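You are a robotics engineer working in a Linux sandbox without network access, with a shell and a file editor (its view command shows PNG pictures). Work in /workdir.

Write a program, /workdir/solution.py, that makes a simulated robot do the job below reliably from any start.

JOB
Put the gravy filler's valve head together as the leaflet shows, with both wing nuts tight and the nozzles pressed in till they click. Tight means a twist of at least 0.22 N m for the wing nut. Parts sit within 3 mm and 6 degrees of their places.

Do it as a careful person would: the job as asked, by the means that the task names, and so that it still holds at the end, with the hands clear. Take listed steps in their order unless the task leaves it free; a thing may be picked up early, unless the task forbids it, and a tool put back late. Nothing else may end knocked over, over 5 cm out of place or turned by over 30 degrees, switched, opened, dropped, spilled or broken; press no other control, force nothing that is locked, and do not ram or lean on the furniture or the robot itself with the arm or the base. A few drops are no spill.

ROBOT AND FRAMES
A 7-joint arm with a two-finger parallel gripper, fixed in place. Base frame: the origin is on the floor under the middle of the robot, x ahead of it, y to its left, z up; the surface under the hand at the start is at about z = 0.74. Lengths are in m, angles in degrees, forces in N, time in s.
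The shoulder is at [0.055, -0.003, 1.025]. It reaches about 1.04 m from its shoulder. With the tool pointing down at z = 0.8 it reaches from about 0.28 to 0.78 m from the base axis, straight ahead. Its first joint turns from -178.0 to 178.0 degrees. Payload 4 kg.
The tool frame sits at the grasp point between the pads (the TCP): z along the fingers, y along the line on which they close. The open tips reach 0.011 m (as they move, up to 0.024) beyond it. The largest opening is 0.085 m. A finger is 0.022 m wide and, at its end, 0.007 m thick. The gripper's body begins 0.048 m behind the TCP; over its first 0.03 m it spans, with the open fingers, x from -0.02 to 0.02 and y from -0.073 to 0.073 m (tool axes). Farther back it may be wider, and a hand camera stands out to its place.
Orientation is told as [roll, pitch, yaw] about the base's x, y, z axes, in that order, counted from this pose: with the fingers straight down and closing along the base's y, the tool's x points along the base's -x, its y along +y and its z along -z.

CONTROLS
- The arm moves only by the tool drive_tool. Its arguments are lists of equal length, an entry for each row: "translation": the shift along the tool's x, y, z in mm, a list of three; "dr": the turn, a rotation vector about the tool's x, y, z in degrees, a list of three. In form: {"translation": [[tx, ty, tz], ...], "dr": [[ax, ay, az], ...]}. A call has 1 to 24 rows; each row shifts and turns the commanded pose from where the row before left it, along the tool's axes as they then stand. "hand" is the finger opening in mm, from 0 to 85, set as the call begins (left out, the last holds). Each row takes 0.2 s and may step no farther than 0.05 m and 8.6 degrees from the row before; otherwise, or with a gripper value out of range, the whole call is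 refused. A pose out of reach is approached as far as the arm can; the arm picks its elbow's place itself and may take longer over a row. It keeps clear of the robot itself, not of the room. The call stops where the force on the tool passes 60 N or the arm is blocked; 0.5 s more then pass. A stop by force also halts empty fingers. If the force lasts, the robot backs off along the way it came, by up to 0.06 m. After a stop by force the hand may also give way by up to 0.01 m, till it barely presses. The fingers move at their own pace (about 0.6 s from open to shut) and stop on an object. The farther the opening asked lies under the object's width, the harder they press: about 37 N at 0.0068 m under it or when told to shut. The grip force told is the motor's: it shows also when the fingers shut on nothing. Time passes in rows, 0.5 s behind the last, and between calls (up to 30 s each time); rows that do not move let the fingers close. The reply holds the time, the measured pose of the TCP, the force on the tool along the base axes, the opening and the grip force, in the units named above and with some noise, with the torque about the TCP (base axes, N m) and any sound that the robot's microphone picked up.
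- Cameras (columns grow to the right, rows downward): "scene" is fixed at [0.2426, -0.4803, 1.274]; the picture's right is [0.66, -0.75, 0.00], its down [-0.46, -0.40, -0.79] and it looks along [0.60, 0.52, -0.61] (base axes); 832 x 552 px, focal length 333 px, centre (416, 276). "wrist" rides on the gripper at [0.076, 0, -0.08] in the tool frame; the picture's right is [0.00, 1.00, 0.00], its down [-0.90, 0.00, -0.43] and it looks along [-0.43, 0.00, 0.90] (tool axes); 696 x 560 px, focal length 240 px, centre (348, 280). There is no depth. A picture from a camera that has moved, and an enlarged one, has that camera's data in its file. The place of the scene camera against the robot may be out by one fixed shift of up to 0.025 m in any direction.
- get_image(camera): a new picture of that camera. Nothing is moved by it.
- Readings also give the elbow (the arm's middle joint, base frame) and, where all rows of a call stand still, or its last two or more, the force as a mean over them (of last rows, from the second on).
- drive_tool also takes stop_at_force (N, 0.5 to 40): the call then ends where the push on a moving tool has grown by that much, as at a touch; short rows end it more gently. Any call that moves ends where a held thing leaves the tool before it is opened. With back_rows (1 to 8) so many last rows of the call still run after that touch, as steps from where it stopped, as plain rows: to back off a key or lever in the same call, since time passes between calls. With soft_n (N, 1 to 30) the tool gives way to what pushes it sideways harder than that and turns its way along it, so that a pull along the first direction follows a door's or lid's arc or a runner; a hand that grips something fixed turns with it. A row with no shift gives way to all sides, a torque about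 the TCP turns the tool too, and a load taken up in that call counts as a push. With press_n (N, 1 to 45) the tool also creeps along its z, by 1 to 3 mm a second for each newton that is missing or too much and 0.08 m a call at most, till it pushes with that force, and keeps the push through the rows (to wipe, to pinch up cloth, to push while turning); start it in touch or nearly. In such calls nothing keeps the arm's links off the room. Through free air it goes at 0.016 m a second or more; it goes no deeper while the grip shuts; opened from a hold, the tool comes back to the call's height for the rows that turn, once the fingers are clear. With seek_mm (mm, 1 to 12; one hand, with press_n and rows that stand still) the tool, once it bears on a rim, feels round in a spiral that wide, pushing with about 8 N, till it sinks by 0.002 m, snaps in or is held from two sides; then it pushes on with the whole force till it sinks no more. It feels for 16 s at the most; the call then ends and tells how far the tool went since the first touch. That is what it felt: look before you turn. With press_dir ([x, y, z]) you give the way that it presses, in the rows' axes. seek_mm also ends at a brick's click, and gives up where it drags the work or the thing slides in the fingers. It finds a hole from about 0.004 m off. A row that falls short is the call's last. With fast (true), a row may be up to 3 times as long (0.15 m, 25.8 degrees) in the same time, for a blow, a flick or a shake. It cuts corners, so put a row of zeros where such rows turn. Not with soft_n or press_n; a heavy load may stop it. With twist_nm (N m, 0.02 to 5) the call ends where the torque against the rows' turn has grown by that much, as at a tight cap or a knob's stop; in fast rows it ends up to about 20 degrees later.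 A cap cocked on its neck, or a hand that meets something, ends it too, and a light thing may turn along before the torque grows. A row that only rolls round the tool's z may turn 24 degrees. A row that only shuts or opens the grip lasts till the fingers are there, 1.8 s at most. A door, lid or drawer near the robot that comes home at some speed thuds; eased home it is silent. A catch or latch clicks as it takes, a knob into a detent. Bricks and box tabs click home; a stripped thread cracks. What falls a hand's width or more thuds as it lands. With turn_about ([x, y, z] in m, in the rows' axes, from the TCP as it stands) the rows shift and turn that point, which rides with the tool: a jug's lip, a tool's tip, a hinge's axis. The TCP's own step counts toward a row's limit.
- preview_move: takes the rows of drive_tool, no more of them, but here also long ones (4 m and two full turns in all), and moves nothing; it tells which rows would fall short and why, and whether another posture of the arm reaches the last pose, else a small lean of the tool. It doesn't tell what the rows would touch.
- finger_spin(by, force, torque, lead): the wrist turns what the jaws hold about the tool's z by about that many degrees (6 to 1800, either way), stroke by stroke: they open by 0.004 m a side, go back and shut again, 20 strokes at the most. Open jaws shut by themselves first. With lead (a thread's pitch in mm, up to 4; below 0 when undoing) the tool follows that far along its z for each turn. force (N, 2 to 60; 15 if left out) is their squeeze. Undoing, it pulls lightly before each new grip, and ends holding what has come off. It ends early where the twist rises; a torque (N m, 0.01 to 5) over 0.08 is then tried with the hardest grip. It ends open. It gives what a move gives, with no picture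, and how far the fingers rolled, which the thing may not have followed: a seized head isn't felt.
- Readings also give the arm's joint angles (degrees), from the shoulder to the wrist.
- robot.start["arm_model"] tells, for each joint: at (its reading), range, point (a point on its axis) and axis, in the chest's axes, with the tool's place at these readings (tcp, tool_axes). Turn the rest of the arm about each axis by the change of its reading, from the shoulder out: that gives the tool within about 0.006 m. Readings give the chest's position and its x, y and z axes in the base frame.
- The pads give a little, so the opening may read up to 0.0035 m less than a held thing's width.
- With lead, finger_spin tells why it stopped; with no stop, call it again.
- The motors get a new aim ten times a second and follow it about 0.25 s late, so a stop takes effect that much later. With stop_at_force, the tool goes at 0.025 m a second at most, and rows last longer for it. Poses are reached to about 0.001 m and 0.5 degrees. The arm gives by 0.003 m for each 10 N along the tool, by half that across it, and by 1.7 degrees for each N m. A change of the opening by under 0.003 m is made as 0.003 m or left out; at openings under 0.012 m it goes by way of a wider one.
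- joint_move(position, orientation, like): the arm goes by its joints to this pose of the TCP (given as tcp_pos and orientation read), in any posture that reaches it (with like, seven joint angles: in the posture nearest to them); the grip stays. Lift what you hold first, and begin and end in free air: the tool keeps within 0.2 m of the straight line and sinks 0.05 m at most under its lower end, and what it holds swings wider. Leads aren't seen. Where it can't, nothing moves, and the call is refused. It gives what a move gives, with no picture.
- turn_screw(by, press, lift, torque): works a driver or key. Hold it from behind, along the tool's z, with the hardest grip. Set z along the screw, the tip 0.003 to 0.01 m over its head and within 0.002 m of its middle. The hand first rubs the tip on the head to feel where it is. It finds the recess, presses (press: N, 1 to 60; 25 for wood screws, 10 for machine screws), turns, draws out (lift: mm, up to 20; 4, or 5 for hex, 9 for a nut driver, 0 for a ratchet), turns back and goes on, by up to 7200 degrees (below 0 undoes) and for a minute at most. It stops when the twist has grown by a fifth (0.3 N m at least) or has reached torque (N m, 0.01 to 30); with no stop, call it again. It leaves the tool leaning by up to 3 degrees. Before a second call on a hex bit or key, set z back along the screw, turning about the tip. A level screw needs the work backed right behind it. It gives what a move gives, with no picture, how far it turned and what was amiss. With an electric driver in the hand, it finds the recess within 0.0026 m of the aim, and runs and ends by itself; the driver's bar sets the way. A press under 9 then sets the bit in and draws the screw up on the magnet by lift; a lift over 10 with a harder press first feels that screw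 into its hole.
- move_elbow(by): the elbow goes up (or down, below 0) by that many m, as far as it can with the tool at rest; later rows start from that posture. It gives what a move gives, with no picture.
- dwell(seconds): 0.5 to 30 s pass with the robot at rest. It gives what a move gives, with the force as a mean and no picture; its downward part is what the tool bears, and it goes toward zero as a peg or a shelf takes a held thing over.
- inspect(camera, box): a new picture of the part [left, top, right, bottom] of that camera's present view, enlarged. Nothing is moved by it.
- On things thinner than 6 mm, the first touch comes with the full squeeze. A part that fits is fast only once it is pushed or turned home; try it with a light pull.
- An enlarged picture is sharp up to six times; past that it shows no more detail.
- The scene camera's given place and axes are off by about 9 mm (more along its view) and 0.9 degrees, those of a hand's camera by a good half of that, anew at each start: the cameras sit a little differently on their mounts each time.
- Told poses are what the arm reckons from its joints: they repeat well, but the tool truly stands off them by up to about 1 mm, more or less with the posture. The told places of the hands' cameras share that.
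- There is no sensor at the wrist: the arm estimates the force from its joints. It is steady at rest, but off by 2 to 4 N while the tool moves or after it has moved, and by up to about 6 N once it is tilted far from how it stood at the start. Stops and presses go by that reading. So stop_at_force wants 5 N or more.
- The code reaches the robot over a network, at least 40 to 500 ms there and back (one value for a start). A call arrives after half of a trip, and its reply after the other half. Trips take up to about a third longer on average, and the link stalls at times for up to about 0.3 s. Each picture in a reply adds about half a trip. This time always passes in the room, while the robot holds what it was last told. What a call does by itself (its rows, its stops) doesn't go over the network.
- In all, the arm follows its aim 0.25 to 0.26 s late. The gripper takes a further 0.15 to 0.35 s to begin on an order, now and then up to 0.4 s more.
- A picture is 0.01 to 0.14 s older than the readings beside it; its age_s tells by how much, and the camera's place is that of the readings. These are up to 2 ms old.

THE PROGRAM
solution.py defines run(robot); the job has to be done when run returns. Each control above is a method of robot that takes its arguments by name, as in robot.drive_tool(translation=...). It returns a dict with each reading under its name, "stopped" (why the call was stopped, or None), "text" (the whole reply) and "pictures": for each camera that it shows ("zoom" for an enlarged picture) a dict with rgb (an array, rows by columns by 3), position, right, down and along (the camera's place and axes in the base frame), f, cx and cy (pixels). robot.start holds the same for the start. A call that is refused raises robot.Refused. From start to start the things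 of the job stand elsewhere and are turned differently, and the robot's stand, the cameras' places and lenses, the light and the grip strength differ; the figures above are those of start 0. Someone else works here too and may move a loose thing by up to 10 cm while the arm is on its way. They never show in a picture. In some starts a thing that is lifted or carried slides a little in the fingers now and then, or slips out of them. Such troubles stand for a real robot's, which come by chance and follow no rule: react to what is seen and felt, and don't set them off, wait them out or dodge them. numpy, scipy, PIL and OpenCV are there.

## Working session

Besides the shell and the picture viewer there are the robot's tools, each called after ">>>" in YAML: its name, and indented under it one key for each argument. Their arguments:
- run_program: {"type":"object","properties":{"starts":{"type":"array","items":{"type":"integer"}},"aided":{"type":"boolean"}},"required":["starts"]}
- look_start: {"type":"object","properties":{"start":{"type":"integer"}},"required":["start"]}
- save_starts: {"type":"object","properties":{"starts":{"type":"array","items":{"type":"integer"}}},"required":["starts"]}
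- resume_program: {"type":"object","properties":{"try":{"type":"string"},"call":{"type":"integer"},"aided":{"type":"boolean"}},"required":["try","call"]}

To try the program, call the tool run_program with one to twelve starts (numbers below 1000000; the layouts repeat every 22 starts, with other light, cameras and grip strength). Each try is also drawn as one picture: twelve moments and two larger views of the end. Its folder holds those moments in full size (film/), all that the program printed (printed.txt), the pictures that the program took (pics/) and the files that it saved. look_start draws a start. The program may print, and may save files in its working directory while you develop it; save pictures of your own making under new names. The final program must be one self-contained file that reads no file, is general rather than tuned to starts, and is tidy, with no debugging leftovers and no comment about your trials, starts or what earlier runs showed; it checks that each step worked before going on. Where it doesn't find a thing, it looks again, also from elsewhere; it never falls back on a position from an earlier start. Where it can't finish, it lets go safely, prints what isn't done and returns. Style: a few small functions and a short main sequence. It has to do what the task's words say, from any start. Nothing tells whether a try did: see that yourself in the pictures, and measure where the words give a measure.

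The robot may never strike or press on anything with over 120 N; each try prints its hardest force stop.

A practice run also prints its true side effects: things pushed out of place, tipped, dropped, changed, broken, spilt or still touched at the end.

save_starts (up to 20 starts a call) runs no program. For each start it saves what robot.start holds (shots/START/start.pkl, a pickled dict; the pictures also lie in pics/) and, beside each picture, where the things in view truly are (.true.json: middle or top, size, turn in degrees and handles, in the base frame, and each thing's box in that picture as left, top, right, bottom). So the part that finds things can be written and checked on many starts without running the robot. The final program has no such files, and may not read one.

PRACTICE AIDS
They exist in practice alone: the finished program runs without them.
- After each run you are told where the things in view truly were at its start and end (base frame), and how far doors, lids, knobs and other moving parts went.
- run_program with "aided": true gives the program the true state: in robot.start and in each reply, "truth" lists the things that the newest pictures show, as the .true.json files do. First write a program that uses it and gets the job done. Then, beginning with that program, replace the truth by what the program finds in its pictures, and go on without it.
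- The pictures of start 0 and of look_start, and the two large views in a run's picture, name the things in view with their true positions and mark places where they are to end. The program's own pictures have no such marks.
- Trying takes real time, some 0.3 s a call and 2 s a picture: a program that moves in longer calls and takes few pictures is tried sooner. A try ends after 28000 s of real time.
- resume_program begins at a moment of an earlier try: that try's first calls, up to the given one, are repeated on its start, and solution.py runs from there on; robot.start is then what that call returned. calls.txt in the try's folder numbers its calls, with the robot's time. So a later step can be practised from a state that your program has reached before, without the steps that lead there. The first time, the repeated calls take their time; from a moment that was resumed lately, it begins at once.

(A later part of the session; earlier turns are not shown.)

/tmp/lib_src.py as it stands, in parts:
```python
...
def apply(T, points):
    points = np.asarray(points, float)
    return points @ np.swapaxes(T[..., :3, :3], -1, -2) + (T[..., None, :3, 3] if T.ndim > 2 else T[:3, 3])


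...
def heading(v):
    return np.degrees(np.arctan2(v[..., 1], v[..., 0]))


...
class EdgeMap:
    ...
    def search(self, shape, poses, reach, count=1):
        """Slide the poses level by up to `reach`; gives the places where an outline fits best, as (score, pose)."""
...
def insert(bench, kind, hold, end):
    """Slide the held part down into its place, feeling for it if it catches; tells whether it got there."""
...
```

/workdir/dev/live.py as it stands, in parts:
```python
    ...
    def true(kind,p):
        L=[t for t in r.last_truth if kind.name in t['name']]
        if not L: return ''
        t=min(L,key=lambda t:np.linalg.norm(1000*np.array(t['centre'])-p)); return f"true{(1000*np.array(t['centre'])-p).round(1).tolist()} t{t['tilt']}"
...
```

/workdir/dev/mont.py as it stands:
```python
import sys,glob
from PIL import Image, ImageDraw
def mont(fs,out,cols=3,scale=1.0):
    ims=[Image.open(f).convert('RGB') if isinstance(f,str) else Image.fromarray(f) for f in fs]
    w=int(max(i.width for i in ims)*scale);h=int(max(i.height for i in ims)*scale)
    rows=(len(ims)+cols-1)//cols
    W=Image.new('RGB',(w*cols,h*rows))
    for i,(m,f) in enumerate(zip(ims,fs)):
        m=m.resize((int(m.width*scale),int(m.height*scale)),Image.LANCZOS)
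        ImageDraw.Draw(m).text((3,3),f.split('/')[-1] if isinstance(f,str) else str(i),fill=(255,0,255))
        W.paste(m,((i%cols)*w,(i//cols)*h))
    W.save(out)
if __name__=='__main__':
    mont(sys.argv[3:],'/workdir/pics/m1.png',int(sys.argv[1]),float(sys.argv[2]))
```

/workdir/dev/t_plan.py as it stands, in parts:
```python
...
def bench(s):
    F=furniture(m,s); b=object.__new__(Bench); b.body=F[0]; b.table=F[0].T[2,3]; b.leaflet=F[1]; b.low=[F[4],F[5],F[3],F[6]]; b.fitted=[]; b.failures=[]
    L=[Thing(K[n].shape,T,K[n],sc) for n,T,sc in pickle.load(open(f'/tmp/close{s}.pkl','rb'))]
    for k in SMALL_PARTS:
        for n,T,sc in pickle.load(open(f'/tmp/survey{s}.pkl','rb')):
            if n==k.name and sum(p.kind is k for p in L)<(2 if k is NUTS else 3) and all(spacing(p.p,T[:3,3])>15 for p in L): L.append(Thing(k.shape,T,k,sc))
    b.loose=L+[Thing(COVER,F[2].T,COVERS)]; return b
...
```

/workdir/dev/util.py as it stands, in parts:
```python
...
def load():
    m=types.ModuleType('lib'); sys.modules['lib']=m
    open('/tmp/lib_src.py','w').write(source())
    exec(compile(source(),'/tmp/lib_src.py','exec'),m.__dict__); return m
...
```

```bash
cd /workdir; for s in 31 26 39 30 34; do python - <<EOF
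import re,glob
L=open('runs/023_start$s/log.txt').read().splitlines(); n=0
for i,l in enumerate(L):
    if re.search(r'FIND| take | hand | placed | gauge ',l): n+=1
    if 'DRAG' in l: print($s,n,L[i-2][:70],'|',l[5:])
EOF
done | awk '{k=$1" "$5" "$6} c[k]++<3'
```

```text
31 82 c938 FIND nozzle [909.0, -329.0, 753.0] t 90 s 0.87 true[-499.4, 223.4 |  DRAG (40, [-20.0, -35.0, 0.0]) 3s
31 89 c1003 FIND nozzle [907.0, -331.0, 753.0] t 90 s 0.9 true[-497.4, 224.7 |   DRAG (50, [-20.0, -35.0, 0.0]) 3s
31 90 c1021 FIND nozzle [907.0, -331.0, 753.0] t 90 s 0.89 true[-497.5, 224. |   DRAG (40, [-20.0, -35.0, 0.0]) 3s
31 95 c1064 FIND nozzle [907.0, -331.0, 753.0] t 90 s 0.9 true[-307.4, 280.8 |   DRAG (50, [-20.0, -35.0, 0.0]) 3s
31 99 c1136 FIND nozzle [908.0, -331.0, 753.0] t 90 s 0.92 true[-308.0, 281. |   DRAG (50, [-20.0, -35.0, 0.0]) 3s
31 100 c1154 FIND nozzle [908.0, -331.0, 753.0] t 90 s 0.87 true[-308.0, 281. |   DRAG (40, [-20.0, -35.0, 0.0]) 3s
31 101 c1166 FIND nozzle [902.0, -340.0, 753.0] t 108 s 0.79 true[-302.0, 289 |   DRAG (40, [-20.0, -35.0, 0.0]) 3s
31 102 c1184 FIND nozzle [902.0, -340.0, 753.0] t 108 s 0.7 true[-302.1, 289. |   DRAG (50, [-20.0, -35.0, 0.0]) 3s
31 103 c1202 FIND nozzle [902.0, -340.0, 753.0] t 108 s 0.78 true[-302.4, 289 |   DRAG (40, [-20.0, -35.0, 0.0]) 4s
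26 69 c699 FIND wing nut [753.0, -367.0, 750.0] t 90 s 0.7 true[1.6, -1.8, - |  DRAG (20, [-31.0, -26.0, 0.0]) 3s
26 70 c717 FIND wing nut [753.0, -367.0, 750.0] t 90 s 0.58 true[1.5, -1.7,  |  DRAG (20, [-20.0, -35.0, 0.0]) 3s
26 71 c735 FIND wing nut [755.0, -368.0, 750.0] t 90 s 0.59 true[1.3, -2.0,  |  DRAG (20, [-31.0, -26.0, 0.0]) 3s
39 21 c268 FIND poppet [547.0, 236.0, 753.0] t 62 s 0.58 true[-0.4, -0.8, -1 |  DRAG (30, [7.0, 39.0, 0.0]) 2s
39 26 c312 FIND poppet [547.0, 236.0, 753.0] t 62 s 0.59 true[-0.3, -0.7, -1 |  DRAG (30, [7.0, 39.0, 0.0]) 1s
39 27 c330 FIND poppet [547.0, 235.0, 753.0] t 62 s 0.57 true[-0.2, -0.4, -1 |  DRAG (0, [7.0, 39.0, 0.0]) 1s
30 76 c892 FIND nozzle [828.0, -456.0, 752.0] t 90 s 0.84 true[-1.2, -0.3, 0 |  DRAG (40, [-20.0, -35.0, 0.0]) 4s
30 87 c981 FIND nozzle [828.0, -457.0, 752.0] t 90 s 0.86 true[-0.8, 0.7, 1. |  DRAG (50, [-20.0, -35.0, 0.0]) 3s
34 59 c517 FIND wing nut [-113.0, -762.0, 753.0] t 0 s 0.67 true[1.2, 0.3, - |  DRAG (20, [-20.0, -35.0, 0.0]) 4s
```

```bash
cd /workdir; python dev/mont.py 3 0.7 runs/023_start31/v082_find.jpg runs/023_start31/v101_find.jpg runs/023_start26/v069_find.jpg runs/023_start39/v021_find.jpg runs/023_start30/v076_find.jpg runs/023_start34/v059_find.jpg; awk -F' ' '$1>=1004 && $1<=1016' runs/023_start31/trace.txt | cut -c1-260 | head -5; sed -n '1004,1016p' runs/023_start31/trace.txt | cut -c1-230
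```

```text
1004 w3292 t2005 drive_tool {'translation': 9, 'hand': 0} p[889.6, -335.0, 928.3] o[0.0, 49.8, -169.8] F[-2.2, 1.2, -1.0] M[0.06, -0.32, -0.43] w0.0 g28.7 q[-42, 77, -63, 27, 31, 48, 40] 
1005 w3294 t2007 drive_tool {'translation': 3} p[889.7, -333.4, 838.0] o[-0.1, 50.0, -169.9] F[-1.9, 0.4, -2.6] M[0.15, -0.43, -0.2] w0.0 g29.2 q[-44, 83, -62, 32, 30, 39, 43] 
1006 w3296 t2010 drive_tool {'translation': 9, 'stop_at_force': 8} p[889.8, -332.6, 796.0] o[-0.1, 50.0, -170.0] F[-1.4, 0.0, -0.6] M[0.06, -0.15, -0.14] w0.0 g28.7 q[-44, 87, -62, 32, 30, 36, 45] 
1007 w3298 t2012 drive_tool {'translation': 8, 'stop_at_force': 9} p[889.1, -333.6, 787.1] o[-0.1, 50.1, -170.0] F[-2.0, 0.6, 1.9] M[0.04, -0.26, -0.13] w0.0 g29.2 q[-44, 88, -62, 32, 30, 36, 46] 
1008 w3301 t2014 drive_tool {'translation': 10, 'stop_at_force': 25} p[868.4, -368.8, 784.8] o[-0.1, 50.0, -170.0] F[0.1, 1.6, -0.8] M[-0.12, -0.1, -0.33] w0.0 g28.7 q[-47, 88, -64, 30, 29, 38, 51] 
1004 w3292 t2005 drive_tool {'translation': 9, 'hand': 0} p[889.6, -335.0, 928.3] o[0.0, 49.8, -169.8] F[-2.2, 1.2, -1.0] M[0.06, -0.32, -0.43] w0.0 g28.7 q[-42, 77, -63, 27, 31, 48, 40] 
1005 w3294 t2007 drive_tool {'translation': 3} p[889.7, -333.4, 838.0] o[-0.1, 50.0, -169.9] F[-1.9, 0.4, -2.6] M[0.15, -0.43, -0.2] w0.0 g29.2 q[-44, 83, -62, 32, 30, 39, 43] 
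1006 w3296 t2010 drive_tool {'translation': 9, 'stop_at_force': 8} p[889.8, -332.6, 796.0] o[-0.1, 50.0, -170.0] F[-1.4, 0.0, -0.6] M[0.06, -0.15, -0.14] w0.0 g28.7 q[-44, 87, -62, 32, 30, 36, 45] 
1007 w3298 t2012 drive_tool {'translation': 8, 'stop_at_force': 9} p[889.1, -333.6, 787.1] o[-0.1, 50.1, -170.0] F[-2.0, 0.6, 1.9] M[0.04, -0.26, -0.13] w0.0 g29.2 q[-44, 88, -62, 32, 30, 36, 46] 
1008 w3301 t2014 drive_tool {'translation': 10, 'stop_at_force': 25} p[868.4, -368.8, 784.8] o[-0.1, 50.0, -170.0] F[0.1, 1.6, -0.8] M[-0.12, -0.1, -0.33] w0.0 g28.7 q[-47, 88, -64, 30, 29, 38, 51] 
1009 w3302 t2016 drive_tool {'translation': 4} p[868.4, -368.5, 834.3] o[0.0, 49.9, -169.9] F[-0.9, 0.5, -2.3] M[0.12, -0.17, -0.16] w0.0 g28.8 q[-47, 84, -62, 31, 28, 41, 48] 
1010 w3304 t2019 drive_tool {'translation': 11, 'hand': 85} p[633.3, -320.0, 929.6] o[0.2, 30.2, 158.4] F[-2.2, 0.1, -2.0] M[0.07, -0.37, 0.09] w85.2 g0.2 q[-52, 40, -35, 88, 35, 31, -18] 
1011 w3306 t2020 dwell {'seconds': 0.8} p[633.5, -319.7, 929.2] o[0.2, 30.1, 158.4] F[-2.8, 0.4, -1.8] M[0.06, -0.41, 0.08] w85.2 g0.0 q[-52, 40, -35, 88, 35, 31, -18] 
1012 w3307 inspect {'camera': 'wrist', 'box': [217.08, 56.84, 369.69, 179.63]} 
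1013 w3309 t2023 drive_tool {'translation': 5, 'hand': 85} p[681.6, -200.8, 929.3] o[-0.1, 29.7, 158.2] F[-1.8, 0.0, -3.0] M[0.02, -0.35, -0.03] w85.2 g0.1 q[-34, 38, -28, 88, 38, 32, -35] 
1014 w3310 t2025 dwell {'seconds': 0.8} p[681.6, -200.9, 929.3] o[-0.1, 29.7, 158.2] F[-1.8, -0.1, -2.8] M[0.04, -0.35, -0.01] w85.2 g0.1 q[-34, 38, -28, 88, 38, 32, -35] 
1015 w3311 inspect {'camera': 'wrist', 'box': [319.73, 57.56, 472.34, 180.35]} 
1016 w3317 t2030 drive_tool {'translation': 5, 'hand': 85} p[642.9, -302.2, 929.7] o[-0.2, 30.0, 159.6] F[-0.8, 0.3, -2.1] M[0.0, -0.12, 0.01] w85.2 g0.1 q[-51, 40, -36, 87, 36, 32, -19] 
```

View /workdir/pics/m1.png

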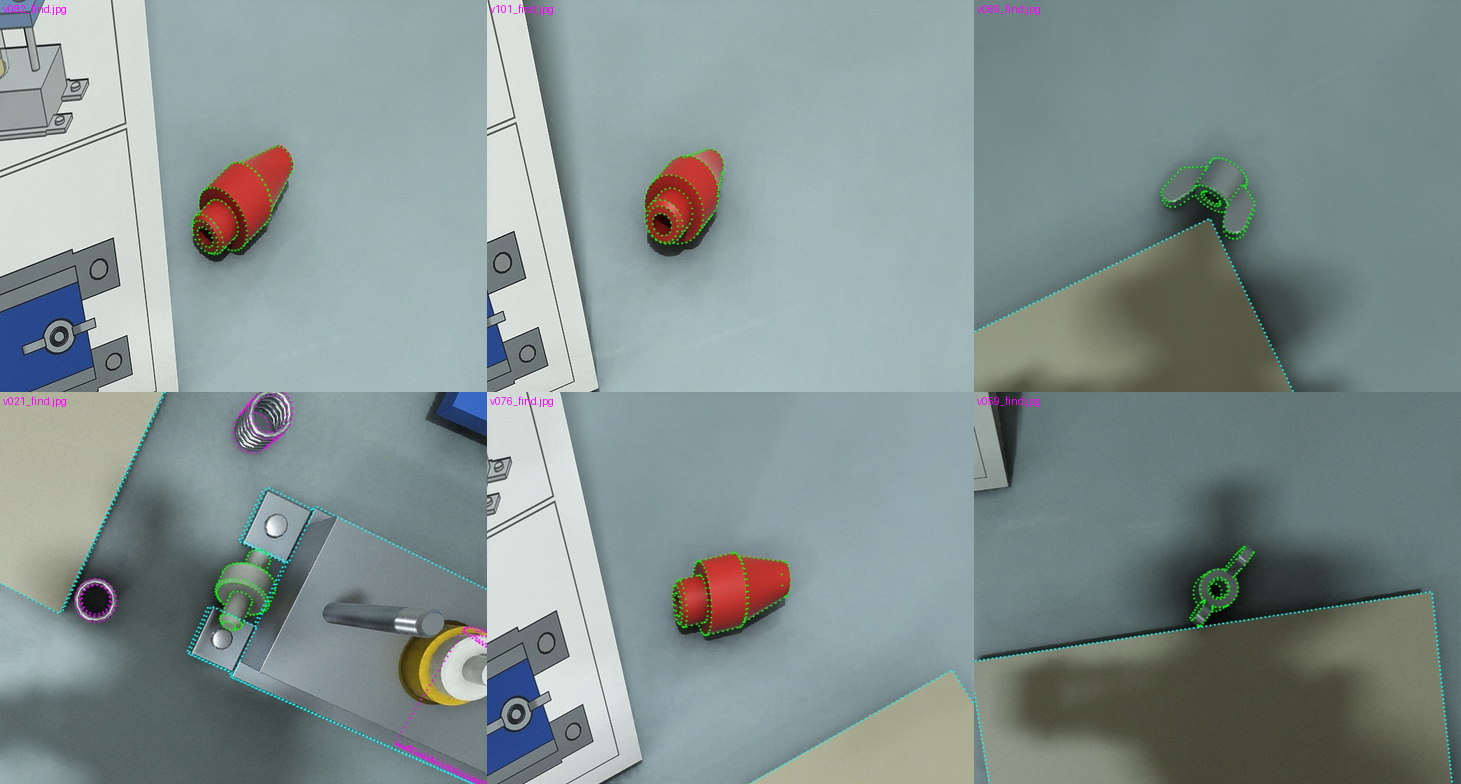

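```bash
cd /workdir; ls shots | wc -l; ls /tmp/*.pkl | wc -l; ls /tmp/*.pkl | head -50 | tr '\n' ' '; cat dev/t_plan.py; cat dev/util.py; cat dev/rec.py
```

```text
26
44
/tmp/close0.pkl /tmp/close1.pkl /tmp/close10.pkl /tmp/close11.pkl /tmp/close12.pkl /tmp/close13.pkl /tmp/close14.pkl /tmp/close15.pkl /tmp/close16.pkl /tmp/close17.pkl /tmp/close18.pkl /tmp/close19.pkl /tmp/close2.pkl /tmp/close20.pkl /tmp/close21.pkl /tmp/close3.pkl /tmp/close4.pkl /tmp/close5.pkl /tmp/close6.pkl /tmp/close7.pkl /tmp/close8.pkl /tmp/close9.pkl /tmp/survey0.pkl /tmp/survey1.pkl /tmp/survey10.pkl /tmp/survey11.pkl /tmp/survey12.pkl /tmp/survey13.pkl /tmp/survey14.pkl /tmp/survey15.pkl /tmp/survey16.pkl /tmp/survey17.pkl /tmp/survey18.pkl /tmp/survey19.pkl /tmp/survey2.pkl /tmp/survey20.pkl /tmp/survey21.pkl /tmp/survey3.pkl /tmp/survey4.pkl /tmp/survey5.pkl /tmp/survey6.pkl /tmp/survey7.pkl /tmp/survey8.pkl /tmp/survey9.pkl import sys; sys.path.insert(0,'/workdir/dev')
from util import *
m=load(); globals().update({k:v for k,v in m.__dict__.items() if not k.startswith('__')})
K={k.name:k for k in SMALL_PARTS}
def bench(s):
    F=furniture(m,s); b=object.__new__(Bench); b.body=F[0]; b.table=F[0].T[2,3]; b.leaflet=F[1]; b.low=[F[4],F[5],F[3],F[6]]; b.fitted=[]; b.failures=[]
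    L=[Thing(K[n].shape,T,K[n],sc) for n,T,sc in pickle.load(open(f'/tmp/close{s}.pkl','rb'))]
    for k in SMALL_PARTS:
        for n,T,sc in pickle.load(open(f'/tmp/survey{s}.pkl','rb')):
            if n==k.name and sum(p.kind is k for p in L)<(2 if k is NUTS else 3) and all(spacing(p.p,T[:3,3])>15 for p in L): L.append(Thing(k.shape,T,k,sc))
    b.loose=L+[Thing(COVER,F[2].T,COVERS)]; return b
if __name__=='__main__':
  print([len(grips(k)) for k in (*SMALL_PARTS,COVERS)])
  for s in map(int,sys.argv[2:]):
    b=bench(s); line=''; t=time.time()
    for kind,xs,h,_ in STEPS:
        places=[b.body.T@pose(p=(x,0,h)) for x in xs]
        for part in [p for p in b.loose if p.kind is kind]:
            goal=None
            for n in range(4):
                r=next_move(b,part,places); tl=round(angle(part.T[:3,2],Z))
                if r.grip is None:
                    w=drag_plan(b,part,places); line+=f' [{kind.name[:3]} t{tl} r{np.hypot(*part.p[:2]):.0f} {"NONE" if w is None else "drag"+str(w[1][:2].round())}]'
                    if w is None: break
                    part.T=shifted(part.T,w[1]); continue
                g,a,e=r.grip,r.start,r.end; goal=[P for P in places if gap(P,e.T)<1]; c=a.cost if not goal else r.cost
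                ta,te=angle(-(a.T@g.G)[:3,2],Z),angle(-(e.T@g.G)[:3,2],Z); t2=angle(e.T[:3,2],Z)%179
                if not goal or c>4: line+=f" {kind.name[:3]} {c:.1f}"+('' if goal else 'u' if t2<2 else 'r' if t2<30 else 'L')+(f"(t{tl} w{g.waist.width:.0f} {ta:.0f}/{te:.0f} o{a.opening-g.waist.width:.0f}/{e.opening-g.waist.width:.0f})" if c>3.5 else '')
                part.T=e.T
                if goal: break
                if kind is NUTS and t2>80: part.T=raised(e.T@pose(turn(Z,17)),0)
                if kind is NUTS and 2<t2<30: part.T=shifted(pose(turn(Z,heading(e.T[:3,0])))@kind.postures(0)[0],np.r_[e.T[:2,3],b.table])
            else: line+=' LOOP'
            places=[P for P in places if P is not (goal[0] if goal else places[0])]
            b.loose.remove(part); b.fitted.append(part) if goal else None
    print(s,f'{time.time()-t:.0f}s',line,flush=True)
import glob,pickle,sys,types,time
import numpy as np, cv2
sys.path.insert(0,'/workdir/dev')
from mont import mont
np.set_printoptions(precision=2,suppress=True,linewidth=200)
def source(): return ''.join(open(f).read() for f in sorted(glob.glob('/workdir/src/*.py')))
def load():
    m=types.ModuleType('lib'); sys.modules['lib']=m
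    open('/tmp/lib_src.py','w').write(source())
    exec(compile(source(),'/tmp/lib_src.py','exec'),m.__dict__); return m
def draw(view,items,zoom=1,crop=None,gamma=1):
    im=cv2.resize(view.rgb,None,fx=zoom,fy=zoom,interpolation=cv2.INTER_CUBIC)
    if gamma!=1: im=(255*(im/255)**gamma).astype(np.uint8)
    for it in items:
        shape,T=it[:2]; col=it[2] if len(it)>2 else (255,0,255)
        P,D,w=(a[0] for a in shape.outline(T[None],view.eye))
        for p,ww in zip((view.project(P)+0.5)*zoom-0.5,w):
            if ww>0.1 and abs(p).max()<9000: cv2.circle(im,(int(p[0]*16),int(p[1]*16)),12,col,-1,cv2.LINE_AA,4)
        if len(it)>3:
            p=view.project(T[:3,3])*zoom
            if abs(p).max()<9000: cv2.putText(im,it[3],(int(p[0])+12,int(p[1])-12),0,0.45,col,1,cv2.LINE_AA)
    if crop is not None:
        c=view.project(crop[0])*zoom; h=int(crop[1]*view.scale(crop[0])*zoom)
        im=cv2.getRectSubPix(im,(2*h,2*h),(float(c[0]),float(c[1])))
        if len(crop)>2: im=cv2.resize(im,(crop[2],crop[2]),interpolation=cv2.INTER_AREA)
    return im
import json
def runpics(d,pat='zoom'):
    out=[]
    for f in sorted(glob.glob(f'/workdir/runs/{d}/pics/*{pat}.png')):
        p=json.load(open(f[:-4]+'.json')); p['rgb']=cv2.imread(f)[...,::-1].copy(); out.append(p)
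    return out
class FakeCam:
    pass
def offline_cam(m,d):
    c=object.__new__(m.Camera); c.error=np.eye(4)
    s=int(d.split('start')[1]); st=pickle.load(open(f'/workdir/shots/{s}/start.pkl','rb'))
    a=m.Arm(types.SimpleNamespace(start=st)); c.__init__(a); return c
import os
def dataset(m,s):
    d=[x for x in glob.glob(f'/workdir/runs/*_start{s}') if os.path.exists(x+'/data.pkl')][0]
    D=pickle.load(open(d+'/data.pkl','rb')); cam=offline_cam(m,os.path.basename(d)); cam.error=D['error']; cam.mount=D['mount']
    def view(i):
        tag,p,w,T=D['log'][i]; return cam.view({**p,'rgb':cv2.imdecode(p['rgb'],1)},w)
    D['view']=view; D['cam']=cam
    D['idx']=lambda name:[i for i,l in enumerate(D['log']) if l[0]==name or (isinstance(l[0],tuple) and l[0][0]==name)]
    return D
def furniture(m,s):
    f=pickle.load(open('/workdir/dev/furn.pkl','rb'))[s]; Th=m.Thing
    return [Th(m.BODY,f['body']),Th(m.LEAFLET,f['leaflet']),Th(m.COVER,f['cover']),Th(m.MOUNTING,f['body']),Th(m.BOARDS[0],f['b0']),Th(m.BOARDS[1],f['b1']),Th(m.REST,f['rest'])]
import time,pickle,sys
import numpy as np
class Rec:
    "robot proxy: logs every call to trace.txt"
    def __init__(s,r): s._r=r; s.start=r.start; s.Refused=r.Refused; s.f=open('trace.txt','w'); s.n=0; s.t0=time.time()
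    def __getattr__(s,k):
        fn=getattr(s._r,k)
        def call(**kw):
            s.n+=1; r=fn(**kw)
            a={x:(len(y) if x=='translation' else np.round(y,2).tolist() if not isinstance(y,str) else y) for x,y in kw.items() if x!='dr'}
            if 'tcp_pos' in r:
                extra=[l for l in r['text'].split('\n') if l.split(':')[0] not in ('time_s','tcp_pos','orientation','contact_force','wrist_torque','width','gripper_force','joint angles','elbow','chest position','chest axes','mean force',"joints allow a turn about the tool's z of",'') and len(l)<300]
                s.f.write(f"{s.n} w{time.time()-s.t0:.0f} t{r['time_s']:.0f} {k} {a} p{np.round(1000*np.array(r['tcp_pos']),1).tolist()} o{r['orientation']} F{r['contact_force']} M{r['wrist_torque']} w{r['width']*1000:.1f} g{r['gripper_force']} q{np.round(r['joint angles']).astype(int).tolist()} {' | '.join(extra)}\n")
            else: s.f.write(f"{s.n} w{time.time()-s.t0:.0f} {k} {a} {r.get('text','')[:200] if k=='preview_move' else ''}\n")
            s.f.flush(); return r
        return call
```

```bash
cd /workdir; python - <<'EOF'
import json,glob,numpy as np
for s in range(22):
    T={}
    for f in glob.glob(f'shots/{s}/pics/*.true.json'):
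        d=json.load(open(f)); d=d if isinstance(d,list) else d.get('things',d)
        for t in d: T[t['name']]=t
    if s==0: print(list(T)); print([t for n,t in T.items() if 'cover' in n])
    b=[t for n,t in T.items() if 'body' in n]; c=[t for n,t in T.items() if 'cover' in n]
    if not b or not c: print(s,'missing',bool(b),bool(c)); continue
    b,c=b[0],c[0]; bp=np.array(b['centre'])*1000; cp=np.array(c['centre'])*1000
    print(s,bp.round(),(cp-bp).round()[:2],'z',cp[2],'tilt',c.get('tilt'),{k:(b.get(k),c.get(k)) for k in c if 'turn' in k or 'yaw' in k})
EOF
```

```text
['valve seat', 'poppet', 'spring', 'sight tube', 'head cover', 'wing nut', 'nozzle']
[{'name': 'head cover', 'centre': [0.701, 0.013, 0.758], 'size': [0.244, 0.048, 0.012], 'yaw': 89.0, 'tilt': 0, 'foot_top_z': [0.752, 0.764], 'box': [356, 251, 436, 300]}]
0 missing False True
1 missing False True
2 missing False True
3 missing False True
4 missing False True
5 missing False True
6 missing False True
7 missing False True
8 missing False True
9 missing False True
10 missing False True
11 missing False True
12 missing False True
13 missing False True
14 missing False True
15 missing False True
16 missing False True
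17 missing False True
18 missing False True
19 missing False True
20 missing False True
21 missing False True
```

```bash
cd /workdir; cat > /tmp/a.py <<'EOF'
import sys; sys.path.insert(0,'/workdir/dev')
from t_plan import *
for s in range(22):
    b=bench(s); c=b.loose[-1]; B=inv(b.body.T); r=b.low[-1]
    T={}
    for f in glob.glob(f'/workdir/shots/{s}/pics/*.true.json'):
        d=json.load(open(f)); d=d if isinstance(d,list) else d.get('things',d)
        for t in d: T[t['name']]=t
    t=T['head cover']
    near=[(p.kind.name[:3],apply(B,p.p).round().astype(int).tolist()) for p in b.loose[:-1] if abs(apply(B,p.p)[0])<175 and abs(apply(B,p.p)[1])<105 and p.kind in (NUTS,NOZZLES,TUBES,SPRINGS)]
    print(s,'cover',(B@c.T)[:3,3].round(),round(heading((B@c.T)[:3,0])%180),'tilt',t['tilt'],'rest',(B@r.T)[:2,3].round(),round(heading((B@r.T)[:3,0])%180),near)
EOF
OMP_NUM_THREADS=1 python /tmp/a.py
```

```text
0 cover [-13. 151.  17.] 179 tilt 0 rest [ -1. 109.] 180 [('noz', [153, -52, 12])]
1 cover [ 14. 150.  17.] 172 tilt 0 rest [ -2. 124.] 0 [('sig', [150, 84, 20]), ('noz', [166, -87, 12])]
2 cover [ -0. 125.  17.] 0 tilt 0 rest [ -0. 125.] 0 [('sig', [139, 76, 16]), ('win', [-70, 67, 9]), ('spr', [-46, -77, 12]), ('spr', [-154, -64, 12])]
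3 cover [ 10. 167.  18.] 164 tilt 0 rest [-30. 161.] 8 [('win', [77, -73, 9])]
4 cover [ 20. 126.  18.] 1 tilt 0 rest [ 20. 126.] 1 [('win', [162, 16, 9])]
5 cover [ 30. 169.  18.] 0 tilt 0 rest [ 30. 169.] 0 [('win', [140, -62, 9]), ('sig', [167, 92, 25])]
6 cover [-45. 164.  18.] 12 tilt 0 rest [-45. 164.] 12 [('win', [157, 83, 9])]
7 cover [ 18. 115.  18.] 166 tilt 0 rest [ 18. 115.] 166 [('sig', [156, -10, 20])]
8 cover [ -9. 124.  18.] 180 tilt 0 rest [ -9. 124.] 180 []
9 cover [ 17. 137.  18.] 6 tilt 0 rest [ 17. 137.] 6 [('win', [143, 62, 9]), ('sig', [34, 72, 20])]
10 cover [  9. 160.  18.] 5 tilt 0 rest [  9. 160.] 5 [('sig', [122, 102, 20]), ('spr', [-65, 67, 12])]
11 cover [ -0. 125.  17.] 0 tilt 0 rest [ -0. 125.] 0 [('sig', [117, -78, 25])]
12 cover [ -0. 125.  18.] 0 tilt 0 rest [ -0. 125.] 0 [('sig', [76, -93, 25]), ('spr', [-50, 76, 12]), ('noz', [175, -42, 12])]
13 cover [ 19. 146.  18.] 36 tilt 0 rest [ -2. 153.] 11 [('noz', [80, -96, 12])]
14 cover [16. 75. 13.] 1 tilt 18 rest [ 20. 148.] 22 [('spr', [-2, -59, 12]), ('spr', [-155, 50, 9])]
15 cover [-44. 138.  19.] 3 tilt 0 rest [-44. 138.] 3 []
16 cover [-16. 167.  17.] 19 tilt 0 rest [-16. 167.] 19 [('sig', [129, -88, 25]), ('win', [174, 35, 9]), ('noz', [148, 105, 12]), ('spr', [-174, 81, 12])]
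17 cover [ 24. 117.  18.] 3 tilt 0 rest [ 24. 117.] 3 [('spr', [-159, 57, 12])]
18 cover [ -0. 125.  18.] 0 tilt 0 rest [ -0. 125.] 0 [('sig', [94, 65, 20]), ('noz', [-52, -92, 12]), ('spr', [-173, 88, 12]), ('noz', [113, -59, 12])]
19 cover [ 21. 137.  19.] 177 tilt 0 rest [ 21. 137.] 177 [('noz', [84, 55, 12]), ('sig', [14, -92, 20]), ('spr', [-77, -62, 4]), ('noz', [164, 60, 12])]
20 cover [  0. 124.  18.] 0 tilt 0 rest [  0. 124.] 0 [('sig', [104, -89, 25]), ('win', [133, 62, 9])]
21 cover [-18. 120.  18.] 171 tilt 0 rest [-18. 120.] 171 [('win', [149, -67, 13])]
```

```bash
cd /workdir; sed -n '476,480p;578,581p' runs/023_start31/trace.txt | cut -c1-330; echo; sed -n '808,810p;823,825p' runs/023_start26/trace.txt | cut -c1-330; for s in 39 29 42 36; do grep -B2 -A1 "take False" runs/023_start$s/log.txt | cut -c1-120; done; python dev/mont.py 3 0.7 runs/023_start26/v075_find.jpg runs/023_start26/v076_take.jpg runs/023_start26/v078_take.jpg
```

```text
476 w1420 t912 drive_tool {'translation': 2} p[600.9, -37.5, 878.2] o[0.1, -30.3, -90.2] F[0.3, 0.5, 6.2] M[-0.2, 0.17, 0.13] w39.3 g34.6 q[19, 45, 13, 80, 24, 63, 68] 
477 w1424 t914 dwell {'seconds': 0.8} p[600.9, -37.3, 878.2] o[0.1, -30.3, -90.2] F[0.5, 0.4, 6.0] M[-0.16, 0.19, 0.13] w39.3 g34.8 q[19, 45, 13, 80, 24, 63, 68] 
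478 w1426 inspect {'camera': 'wrist', 'box': [193.43, 212.95, 490.74, 452.16]} 
479 w1433 t916 drive_tool {'translation': 8, 'stop_at_force': 8} p[601.0, -36.6, 877.8] o[0.4, -32.7, -90.5] F[0.7, -1.2, 0.7] M[0.11, 0.06, 0.06] w39.3 g34.8 q[21, 46, 14, 80, 25, 64, 66] stopped in row 3: the force on the tool changed by as much as was asked; the commanded pose now lies on the row's line, as far along as the t
480 w1457 t925 drive_tool {'translation': 24} p[473.3, -139.3, 930.1] o[-6.2, -13.0, 120.1] F[0.4, 2.4, 0.2] M[-0.45, 0.13, 0.06] w39.3 g34.5 q[-4, 32, 36, 93, -30, 73, -11] 
578 w1837 t1132 drive_tool {'translation': 4, 'stop_at_force': 8} p[660.7, -186.2, 770.1] o[-3.9, -0.1, -66.6] F[-1.1, 1.5, 0.8] M[-0.17, -0.18, 0.15] w54.3 g0.0 q[-15, 61, 2, 57, 1, 65, 129] 
579 w1839 t1134 drive_tool {'translation': 1, 'hand': 33.3} p[660.7, -186.4, 770.2] o[-3.9, -0.1, -66.6] F[-0.5, 1.8, 0.8] M[-0.21, -0.09, 0.11] w33.3 g0.2 q[-15, 61, 2, 57, 1, 65, 129] 
580 w1840 t1135 drive_tool {'translation': 1, 'hand': 54.3} p[660.7, -186.4, 770.2] o[-3.9, -0.1, -66.7] F[-0.4, 1.7, 0.6] M[-0.19, -0.08, 0.12] w54.3 g0.0 q[-15, 61, 2, 57, 1, 65, 129] 
581 w1842 t1136 drive_tool {'translation': 2} p[663.7, -184.4, 819.3] o[-3.9, 0.0, -66.7] F[-0.5, 1.4, -1.0] M[-0.1, 0.11, 0.11] w54.3 g0.2 q[-15, 58, 2, 54, 1, 71, 129] 

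808 w2578 t1608 drive_tool {'translation': 4, 'stop_at_force': 8} p[772.8, 90.8, 774.0] o[13.4, 6.0, -103.1] F[0.0, -0.2, 0.1] M[0.1, 0.09, 0.24] w16.3 g0.1 q[7, 61, 1, 59, -2, 46, 71] 
809 w2579 t1609 drive_tool {'translation': 1, 'hand': 1.3} p[773.0, 91.0, 775.1] o[13.4, 6.0, -103.1] F[0.0, -0.1, -0.7] M[0.09, 0.07, 0.24] w0.0 g22.6 q[7, 61, 1, 59, -2, 46, 71] 
810 w2580 t1610 drive_tool {'translation': 1, 'hand': 16.3} p[773.0, 91.0, 775.1] o[13.4, 6.0, -103.1] F[0.0, -0.3, -0.9] M[0.11, 0.06, 0.25] w16.0 g0.0 q[7, 61, 1, 59, -2, 46, 71] 
823 w2641 t1653 drive_tool {'translation': 4, 'stop_at_force': 8} p[774.8, 93.6, 773.0] o[-11.7, 1.4, 75.4] F[0.7, -2.0, -0.9] M[0.19, 0.14, 0.28] w13.9 g0.0 q[25, 68, 43, 51, -39, 61, -97] 
824 w2642 t1654 drive_tool {'translation': 1, 'hand': 1.3} p[774.8, 93.0, 772.7] o[-11.7, 1.4, 75.4] F[1.2, -1.9, -1.4] M[0.12, 0.23, 0.31] w0.0 g25.3 q[25, 68, 43, 51, -39, 61, -97] 
825 w2643 t1655 drive_tool {'translation': 1, 'hand': 14.3} p[774.8, 93.0, 772.7] o[-11.7, 1.4, 75.4] F[1.3, -1.9, -1.2] M[0.13, 0.24, 0.31] w13.9 g0.2 q[25, 68, 43, 51, -39, 61, -97] 
c146 FIND valve seat [456.0, 469.0, 751.0] t 0 s 0.81 true[-0.8, -0.0, -0.5] t0 3s
c146  plan w 30 tilts 0 0 open 42 42 cost 0.92 0.0 to [551.0, 100.0, 781.0] 0 0s
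c155  take False agree 0.83 moved [-0.31, 0.06, 0.03] w 42.3
c161 FIND valve seat [477.0, 420.0, 755.0] t 90 s 0.76 true[-0.8, -0.2, -0.5] t90 3s
--
c388 FIND spring [608.0, 259.0, 753.0] t 0 s 0.66 true[-0.7, -0.5, 0.1] t0 2s
c388  plan w 17.4 tilts 0 0 open 29.4 29.4 cost 0.82 0.0 to [551.0, 156.0, 815.0] 0 1s
c399  take False agree 0.54 moved [-0.07, -0.1, -0.0] w 29.2
c405 FIND spring [670.0, 495.0, 771.0] t 0 s 0.72 true[-0.6, 0.1, 0.1] t0 1s
c405  plan w 17.4 tilts 15 15 open 29.4 29.4 cost 0.9 0.06 to [551.0, 156.0, 815.0] 0 1s
c415  take False agree 0.68 moved [-0.03, -0.02, 0.0] w 29.2
c421 FIND spring [519.0, 293.0, 753.0] t 0 s 0.6 true[-1.6, 0.3, 0.1] t0 1s
c343 FIND spring [641.0, 312.0, 771.0] t 0 s 0.67 true[-0.5, -0.1, 0.4] t0 1s
c343  plan w 17.4 tilts 0 0 open 29.4 29.4 cost 0.82 0.0 to [551.0, -1.0, 815.0] 0 1s
c347  take False agree 0.05 moved [-0.0, 0.01, 0.0] w 29.2
c353 FIND spring [806.0, 257.0, 753.0] t 0 s 0.7 true[-2.1, -0.2, 0.4] t0 3s
--
c592 FIND wing nut [417.0, -344.0, 753.0] t 0 s 0.74 true[-0.7, 1.1, -0.7] t0 1s
c592  plan w 18.7 tilts 0 0 open 30.7 30.7 cost 0.6 0.0 to [551.0, -107.0, 861.0] 0 0s
c602  take False agree 0.66 moved [0.03, 0.08, 0.0] w 31.3
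c608 FIND wing nut [416.0, -344.0, 753.0] t 0 s 0.74 true[-0.5, 1.0, -0.7] t0 1s
c271 FIND spring [627.0, 452.0, 752.0] t 0 s 0.7 true[-0.2, -0.2, 0.6] t0 1s
c271  plan w 17.4 tilts 7 8 open 29.4 29.4 cost 0.84 0.02 to [550.0, 56.0, 815.0] 0 1s
c275  take False agree 0.05 moved [-0.0, 0.0, -0.0] w 28.8
c287 FIND spring [731.0, 191.0, 770.0] t 0 s 0.6 true[-1.1, -0.0, 0.6] t0 2s
c243 FIND poppet [751.0, 189.0, 760.0] t 0 s 0.65  2s
c243  plan w 24 tilts 0 0 open 36 36 cost 1.14 0.0 to [549.0, 50.0, 798.0] 0 1s
c247  take False agree 0.05 moved [0.01, -0.0, -0.0] w 35.5
c259 FIND poppet [768.0, 350.0, 760.0] t 0 s 0.72  4s
```

View /workdir/pics/m1.png

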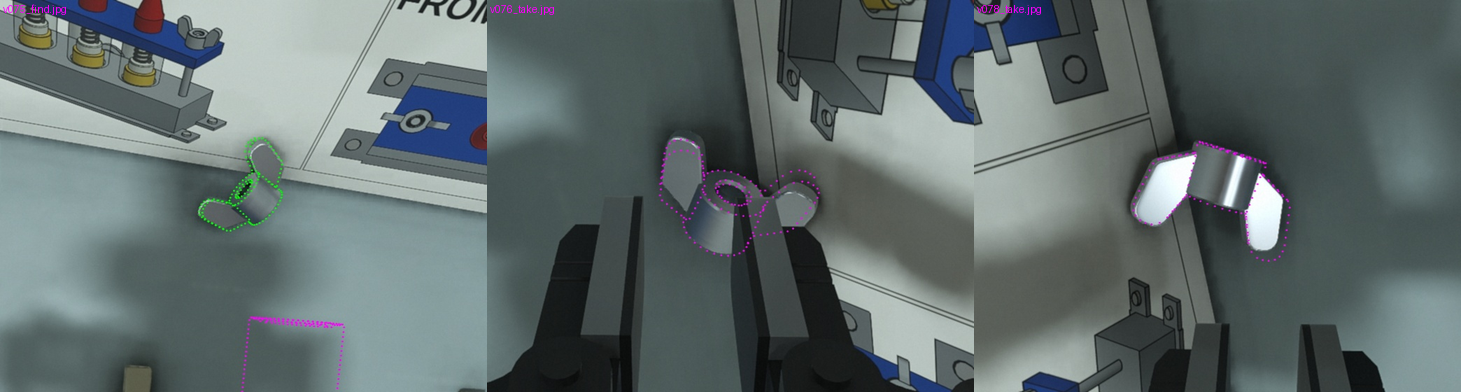

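```bash
cd /workdir; python - <<'EOF'
import re,glob,collections,numpy as np
P=collections.defaultdict(list);H=collections.defaultdict(list)
for f in sorted(glob.glob('runs/023_*/log.txt')):
    k=None
    for l in open(f):
        m=re.search(r'FIND ([a-z ]+) \[',l)
        if m:k=m.group(1)
        m=re.search(r'placed (\w+) agree ([\d.]+)',l)
        if m:P[k].append(float(m.group(2)))
        m=re.search(r'hand (\w+) agree ([\d.]+) d (\[.*?\]) pitch (\S+) true (\[.*?\])',l)
        if m:
            H[k].append(float(m.group(2))); d=eval(m.group(3)); t=eval(m.group(5))
            if np.linalg.norm(d)>2.5 or abs(float(m.group(4)))>6 or (t and 3<np.linalg.norm(t)<40): print(f[9:16],k,l.strip())
for k in P: print(k,'placed',np.percentile(P[k],[0,10,50]).round(2),'hand',np.percentile(H[k],[0,10,50]).round(2))
EOF
grep -h "left the tool" runs/023_*/trace.txt | cut -c1-150; grep -h "SEEK" runs/023_*/log.txt
```

```text
start29 spring c366  hand True agree 0.59 d [0.1, -0.1, 0.1] pitch -3.2 true [2.9, -0.6, 0.6]
start31 sight tube c478  hand True agree 0.31 d [-4.8, -0.0, 8.3] pitch 12.8 true [-9.7, 0.1, 5.4]
start36 cover c759  hand False agree 0.17 d [-0.4, 0.1, 7.8] pitch -15.2 true [-9.9, 1.2, 31.5]
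start46 sight tube c388  hand True agree 0.47 d [5.1, -0.1, 3.9] pitch -2.1 true [5.4, 0.0, 5.4]
valve seat placed [0.68 0.71 0.74] hand [0.77 0.83 0.86]
poppet placed [0.5  0.7  0.77] hand [0.61 0.69 0.74]
spring placed [0.42 0.47 0.57] hand [0.56 0.62 0.68]
sight tube placed [0.28 0.39 0.56] hand [0.31 0.42 0.51]
cover placed [0.64 0.65 0.68] hand [0.17 0.63 0.66]
wing nut placed [0.61 0.65 0.75] hand [0.43 0.75 0.82]
nozzle placed [0.3  0.37 0.5 ] hand [0.71 0.74 0.78]
351 w924 t634 drive_tool {'translation': 24} p[503.3, 184.6, 929.9] o[-36.2, -20.2, -137.0] F[-0.7, 2.0, 3.8] M[-0.47, -0.51, 0.2] w8.8 g0.1 q[3, 56, 
402 w1060 t727 drive_tool {'translation': 10, 'stop_at_force': 20} p[428.1, 266.5, 819.7] o[0.3, -37.5, -122.0] F[-1.1, 0.2, -2.0] M[-0.27, 0.13, -0.0
507 w1366 t919 drive_tool {'translation': 24} p[624.3, -160.3, 932.9] o[0.0, 0.1, 118.1] F[-2.4, 0.0, -0.1] M[-0.01, -0.19, 0.03] w28.7 g0.2 q[-10, 43
774 w2462 t1536 drive_tool {'translation': 24} p[766.5, -76.5, 930.3] o[-14.9, 15.7, -169.1] F[-0.7, -0.7, 0.4] M[0.03, -0.15, 0.19] w5.6 g0.1 q[-12, 
600 w1985 t1267 drive_tool {'translation': 11, 'stop_at_force': 20} p[416.7, -344.1, 785.7] o[0.2, 0.0, 121.1] F[0.0, 1.4, -0.1] M[-0.21, 0.04, 0.12] 
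972 w3068 t1993 drive_tool {'translation': 9, 'stop_at_force': 8} p[446.1, -217.5, 801.2] o[-0.3, 0.0, -150.3] F[-1.0, 1.1, 0.7] M[-0.3, -0.07, 0.15] 
763 w2343 t1458 drive_tool {'translation': 8, 'stop_at_force': 5} p[634.5, -40.3, 772.1] o[7.6, -0.3, -82.6] F[-1.1, 0.1, 2.5] M[0.09, -0.13, -0.1] w3
397 w1080 t734 drive_tool {'translation': 11, 'stop_at_force': 20} p[608.4, 259.2, 812.8] o[-0.1, 0.0, -14.8] F[0.8, -0.1, -2.0] M[0.01, 0.2, -0.16] w
413 w1117 t762 drive_tool {'translation': 11, 'stop_at_force': 20} p[666.7, 489.1, 847.4] o[-0.2, 14.9, -120.0] F[1.5, 0.5, -0.8] M[-0.18, 0.41, -0.13
231 w635 t435 drive_tool {'translation': 24} p[496.4, 134.4, 929.4] o[0.1, -0.2, 144.4] F[-0.7, 0.5, 0.6] M[-0.12, -0.15, 0.15] w14.4 g0.1 q[33, 27, 2
926 w2840 t1827 drive_tool {'translation': 6} p[436.5, -8.9, 928.4] o[0.1, 7.6, 40.5] F[2.1, -0.2, -1.0] M[0.19, -0.01, 0.38] w13.6 g0.1 q[29, 24, 36,
c137  insert True [-1.1, 1.1, 1.0] [-0.7, 3.6, -0.1] SEEK
c256  insert True [-0.2, 0.9, -1.2] [-1.3, -3.5, 5.9] SEEK
c623  insert True [-0.5, 0.4, -0.1] [-0.7, 1.2, 2.2] SEEK
c306  insert True [0.2, -0.6, -0.1] [-1.9, -1.2, -0.5] SEEK
c136  insert True [-0.7, -0.2, 0.1] [0.3, 1.8, -0.1] SEEK
c306  insert True [-0.1, 2.7, -0.1] [-5.7, -8.4, 7.1] SEEK
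c986  insert True [-1.0, -1.0, -1.0] [10.2, 5.3, 9.4] SEEK
c791  insert False [-1.2, 1.4, 6.5] [-1.2, -0.2, 2.3] SEEK
c1024  insert True [-0.9, 0.3, -0.6] [0.0, 0.3, -0.4] SEEK
c929  insert True [-0.6, -1.7, -1.7] [0.2, -0.6, 1.6] SEEK
c982  insert True [-0.4, -0.5, -2.6] [-1.2, -0.2, 0.2] SEEK
```

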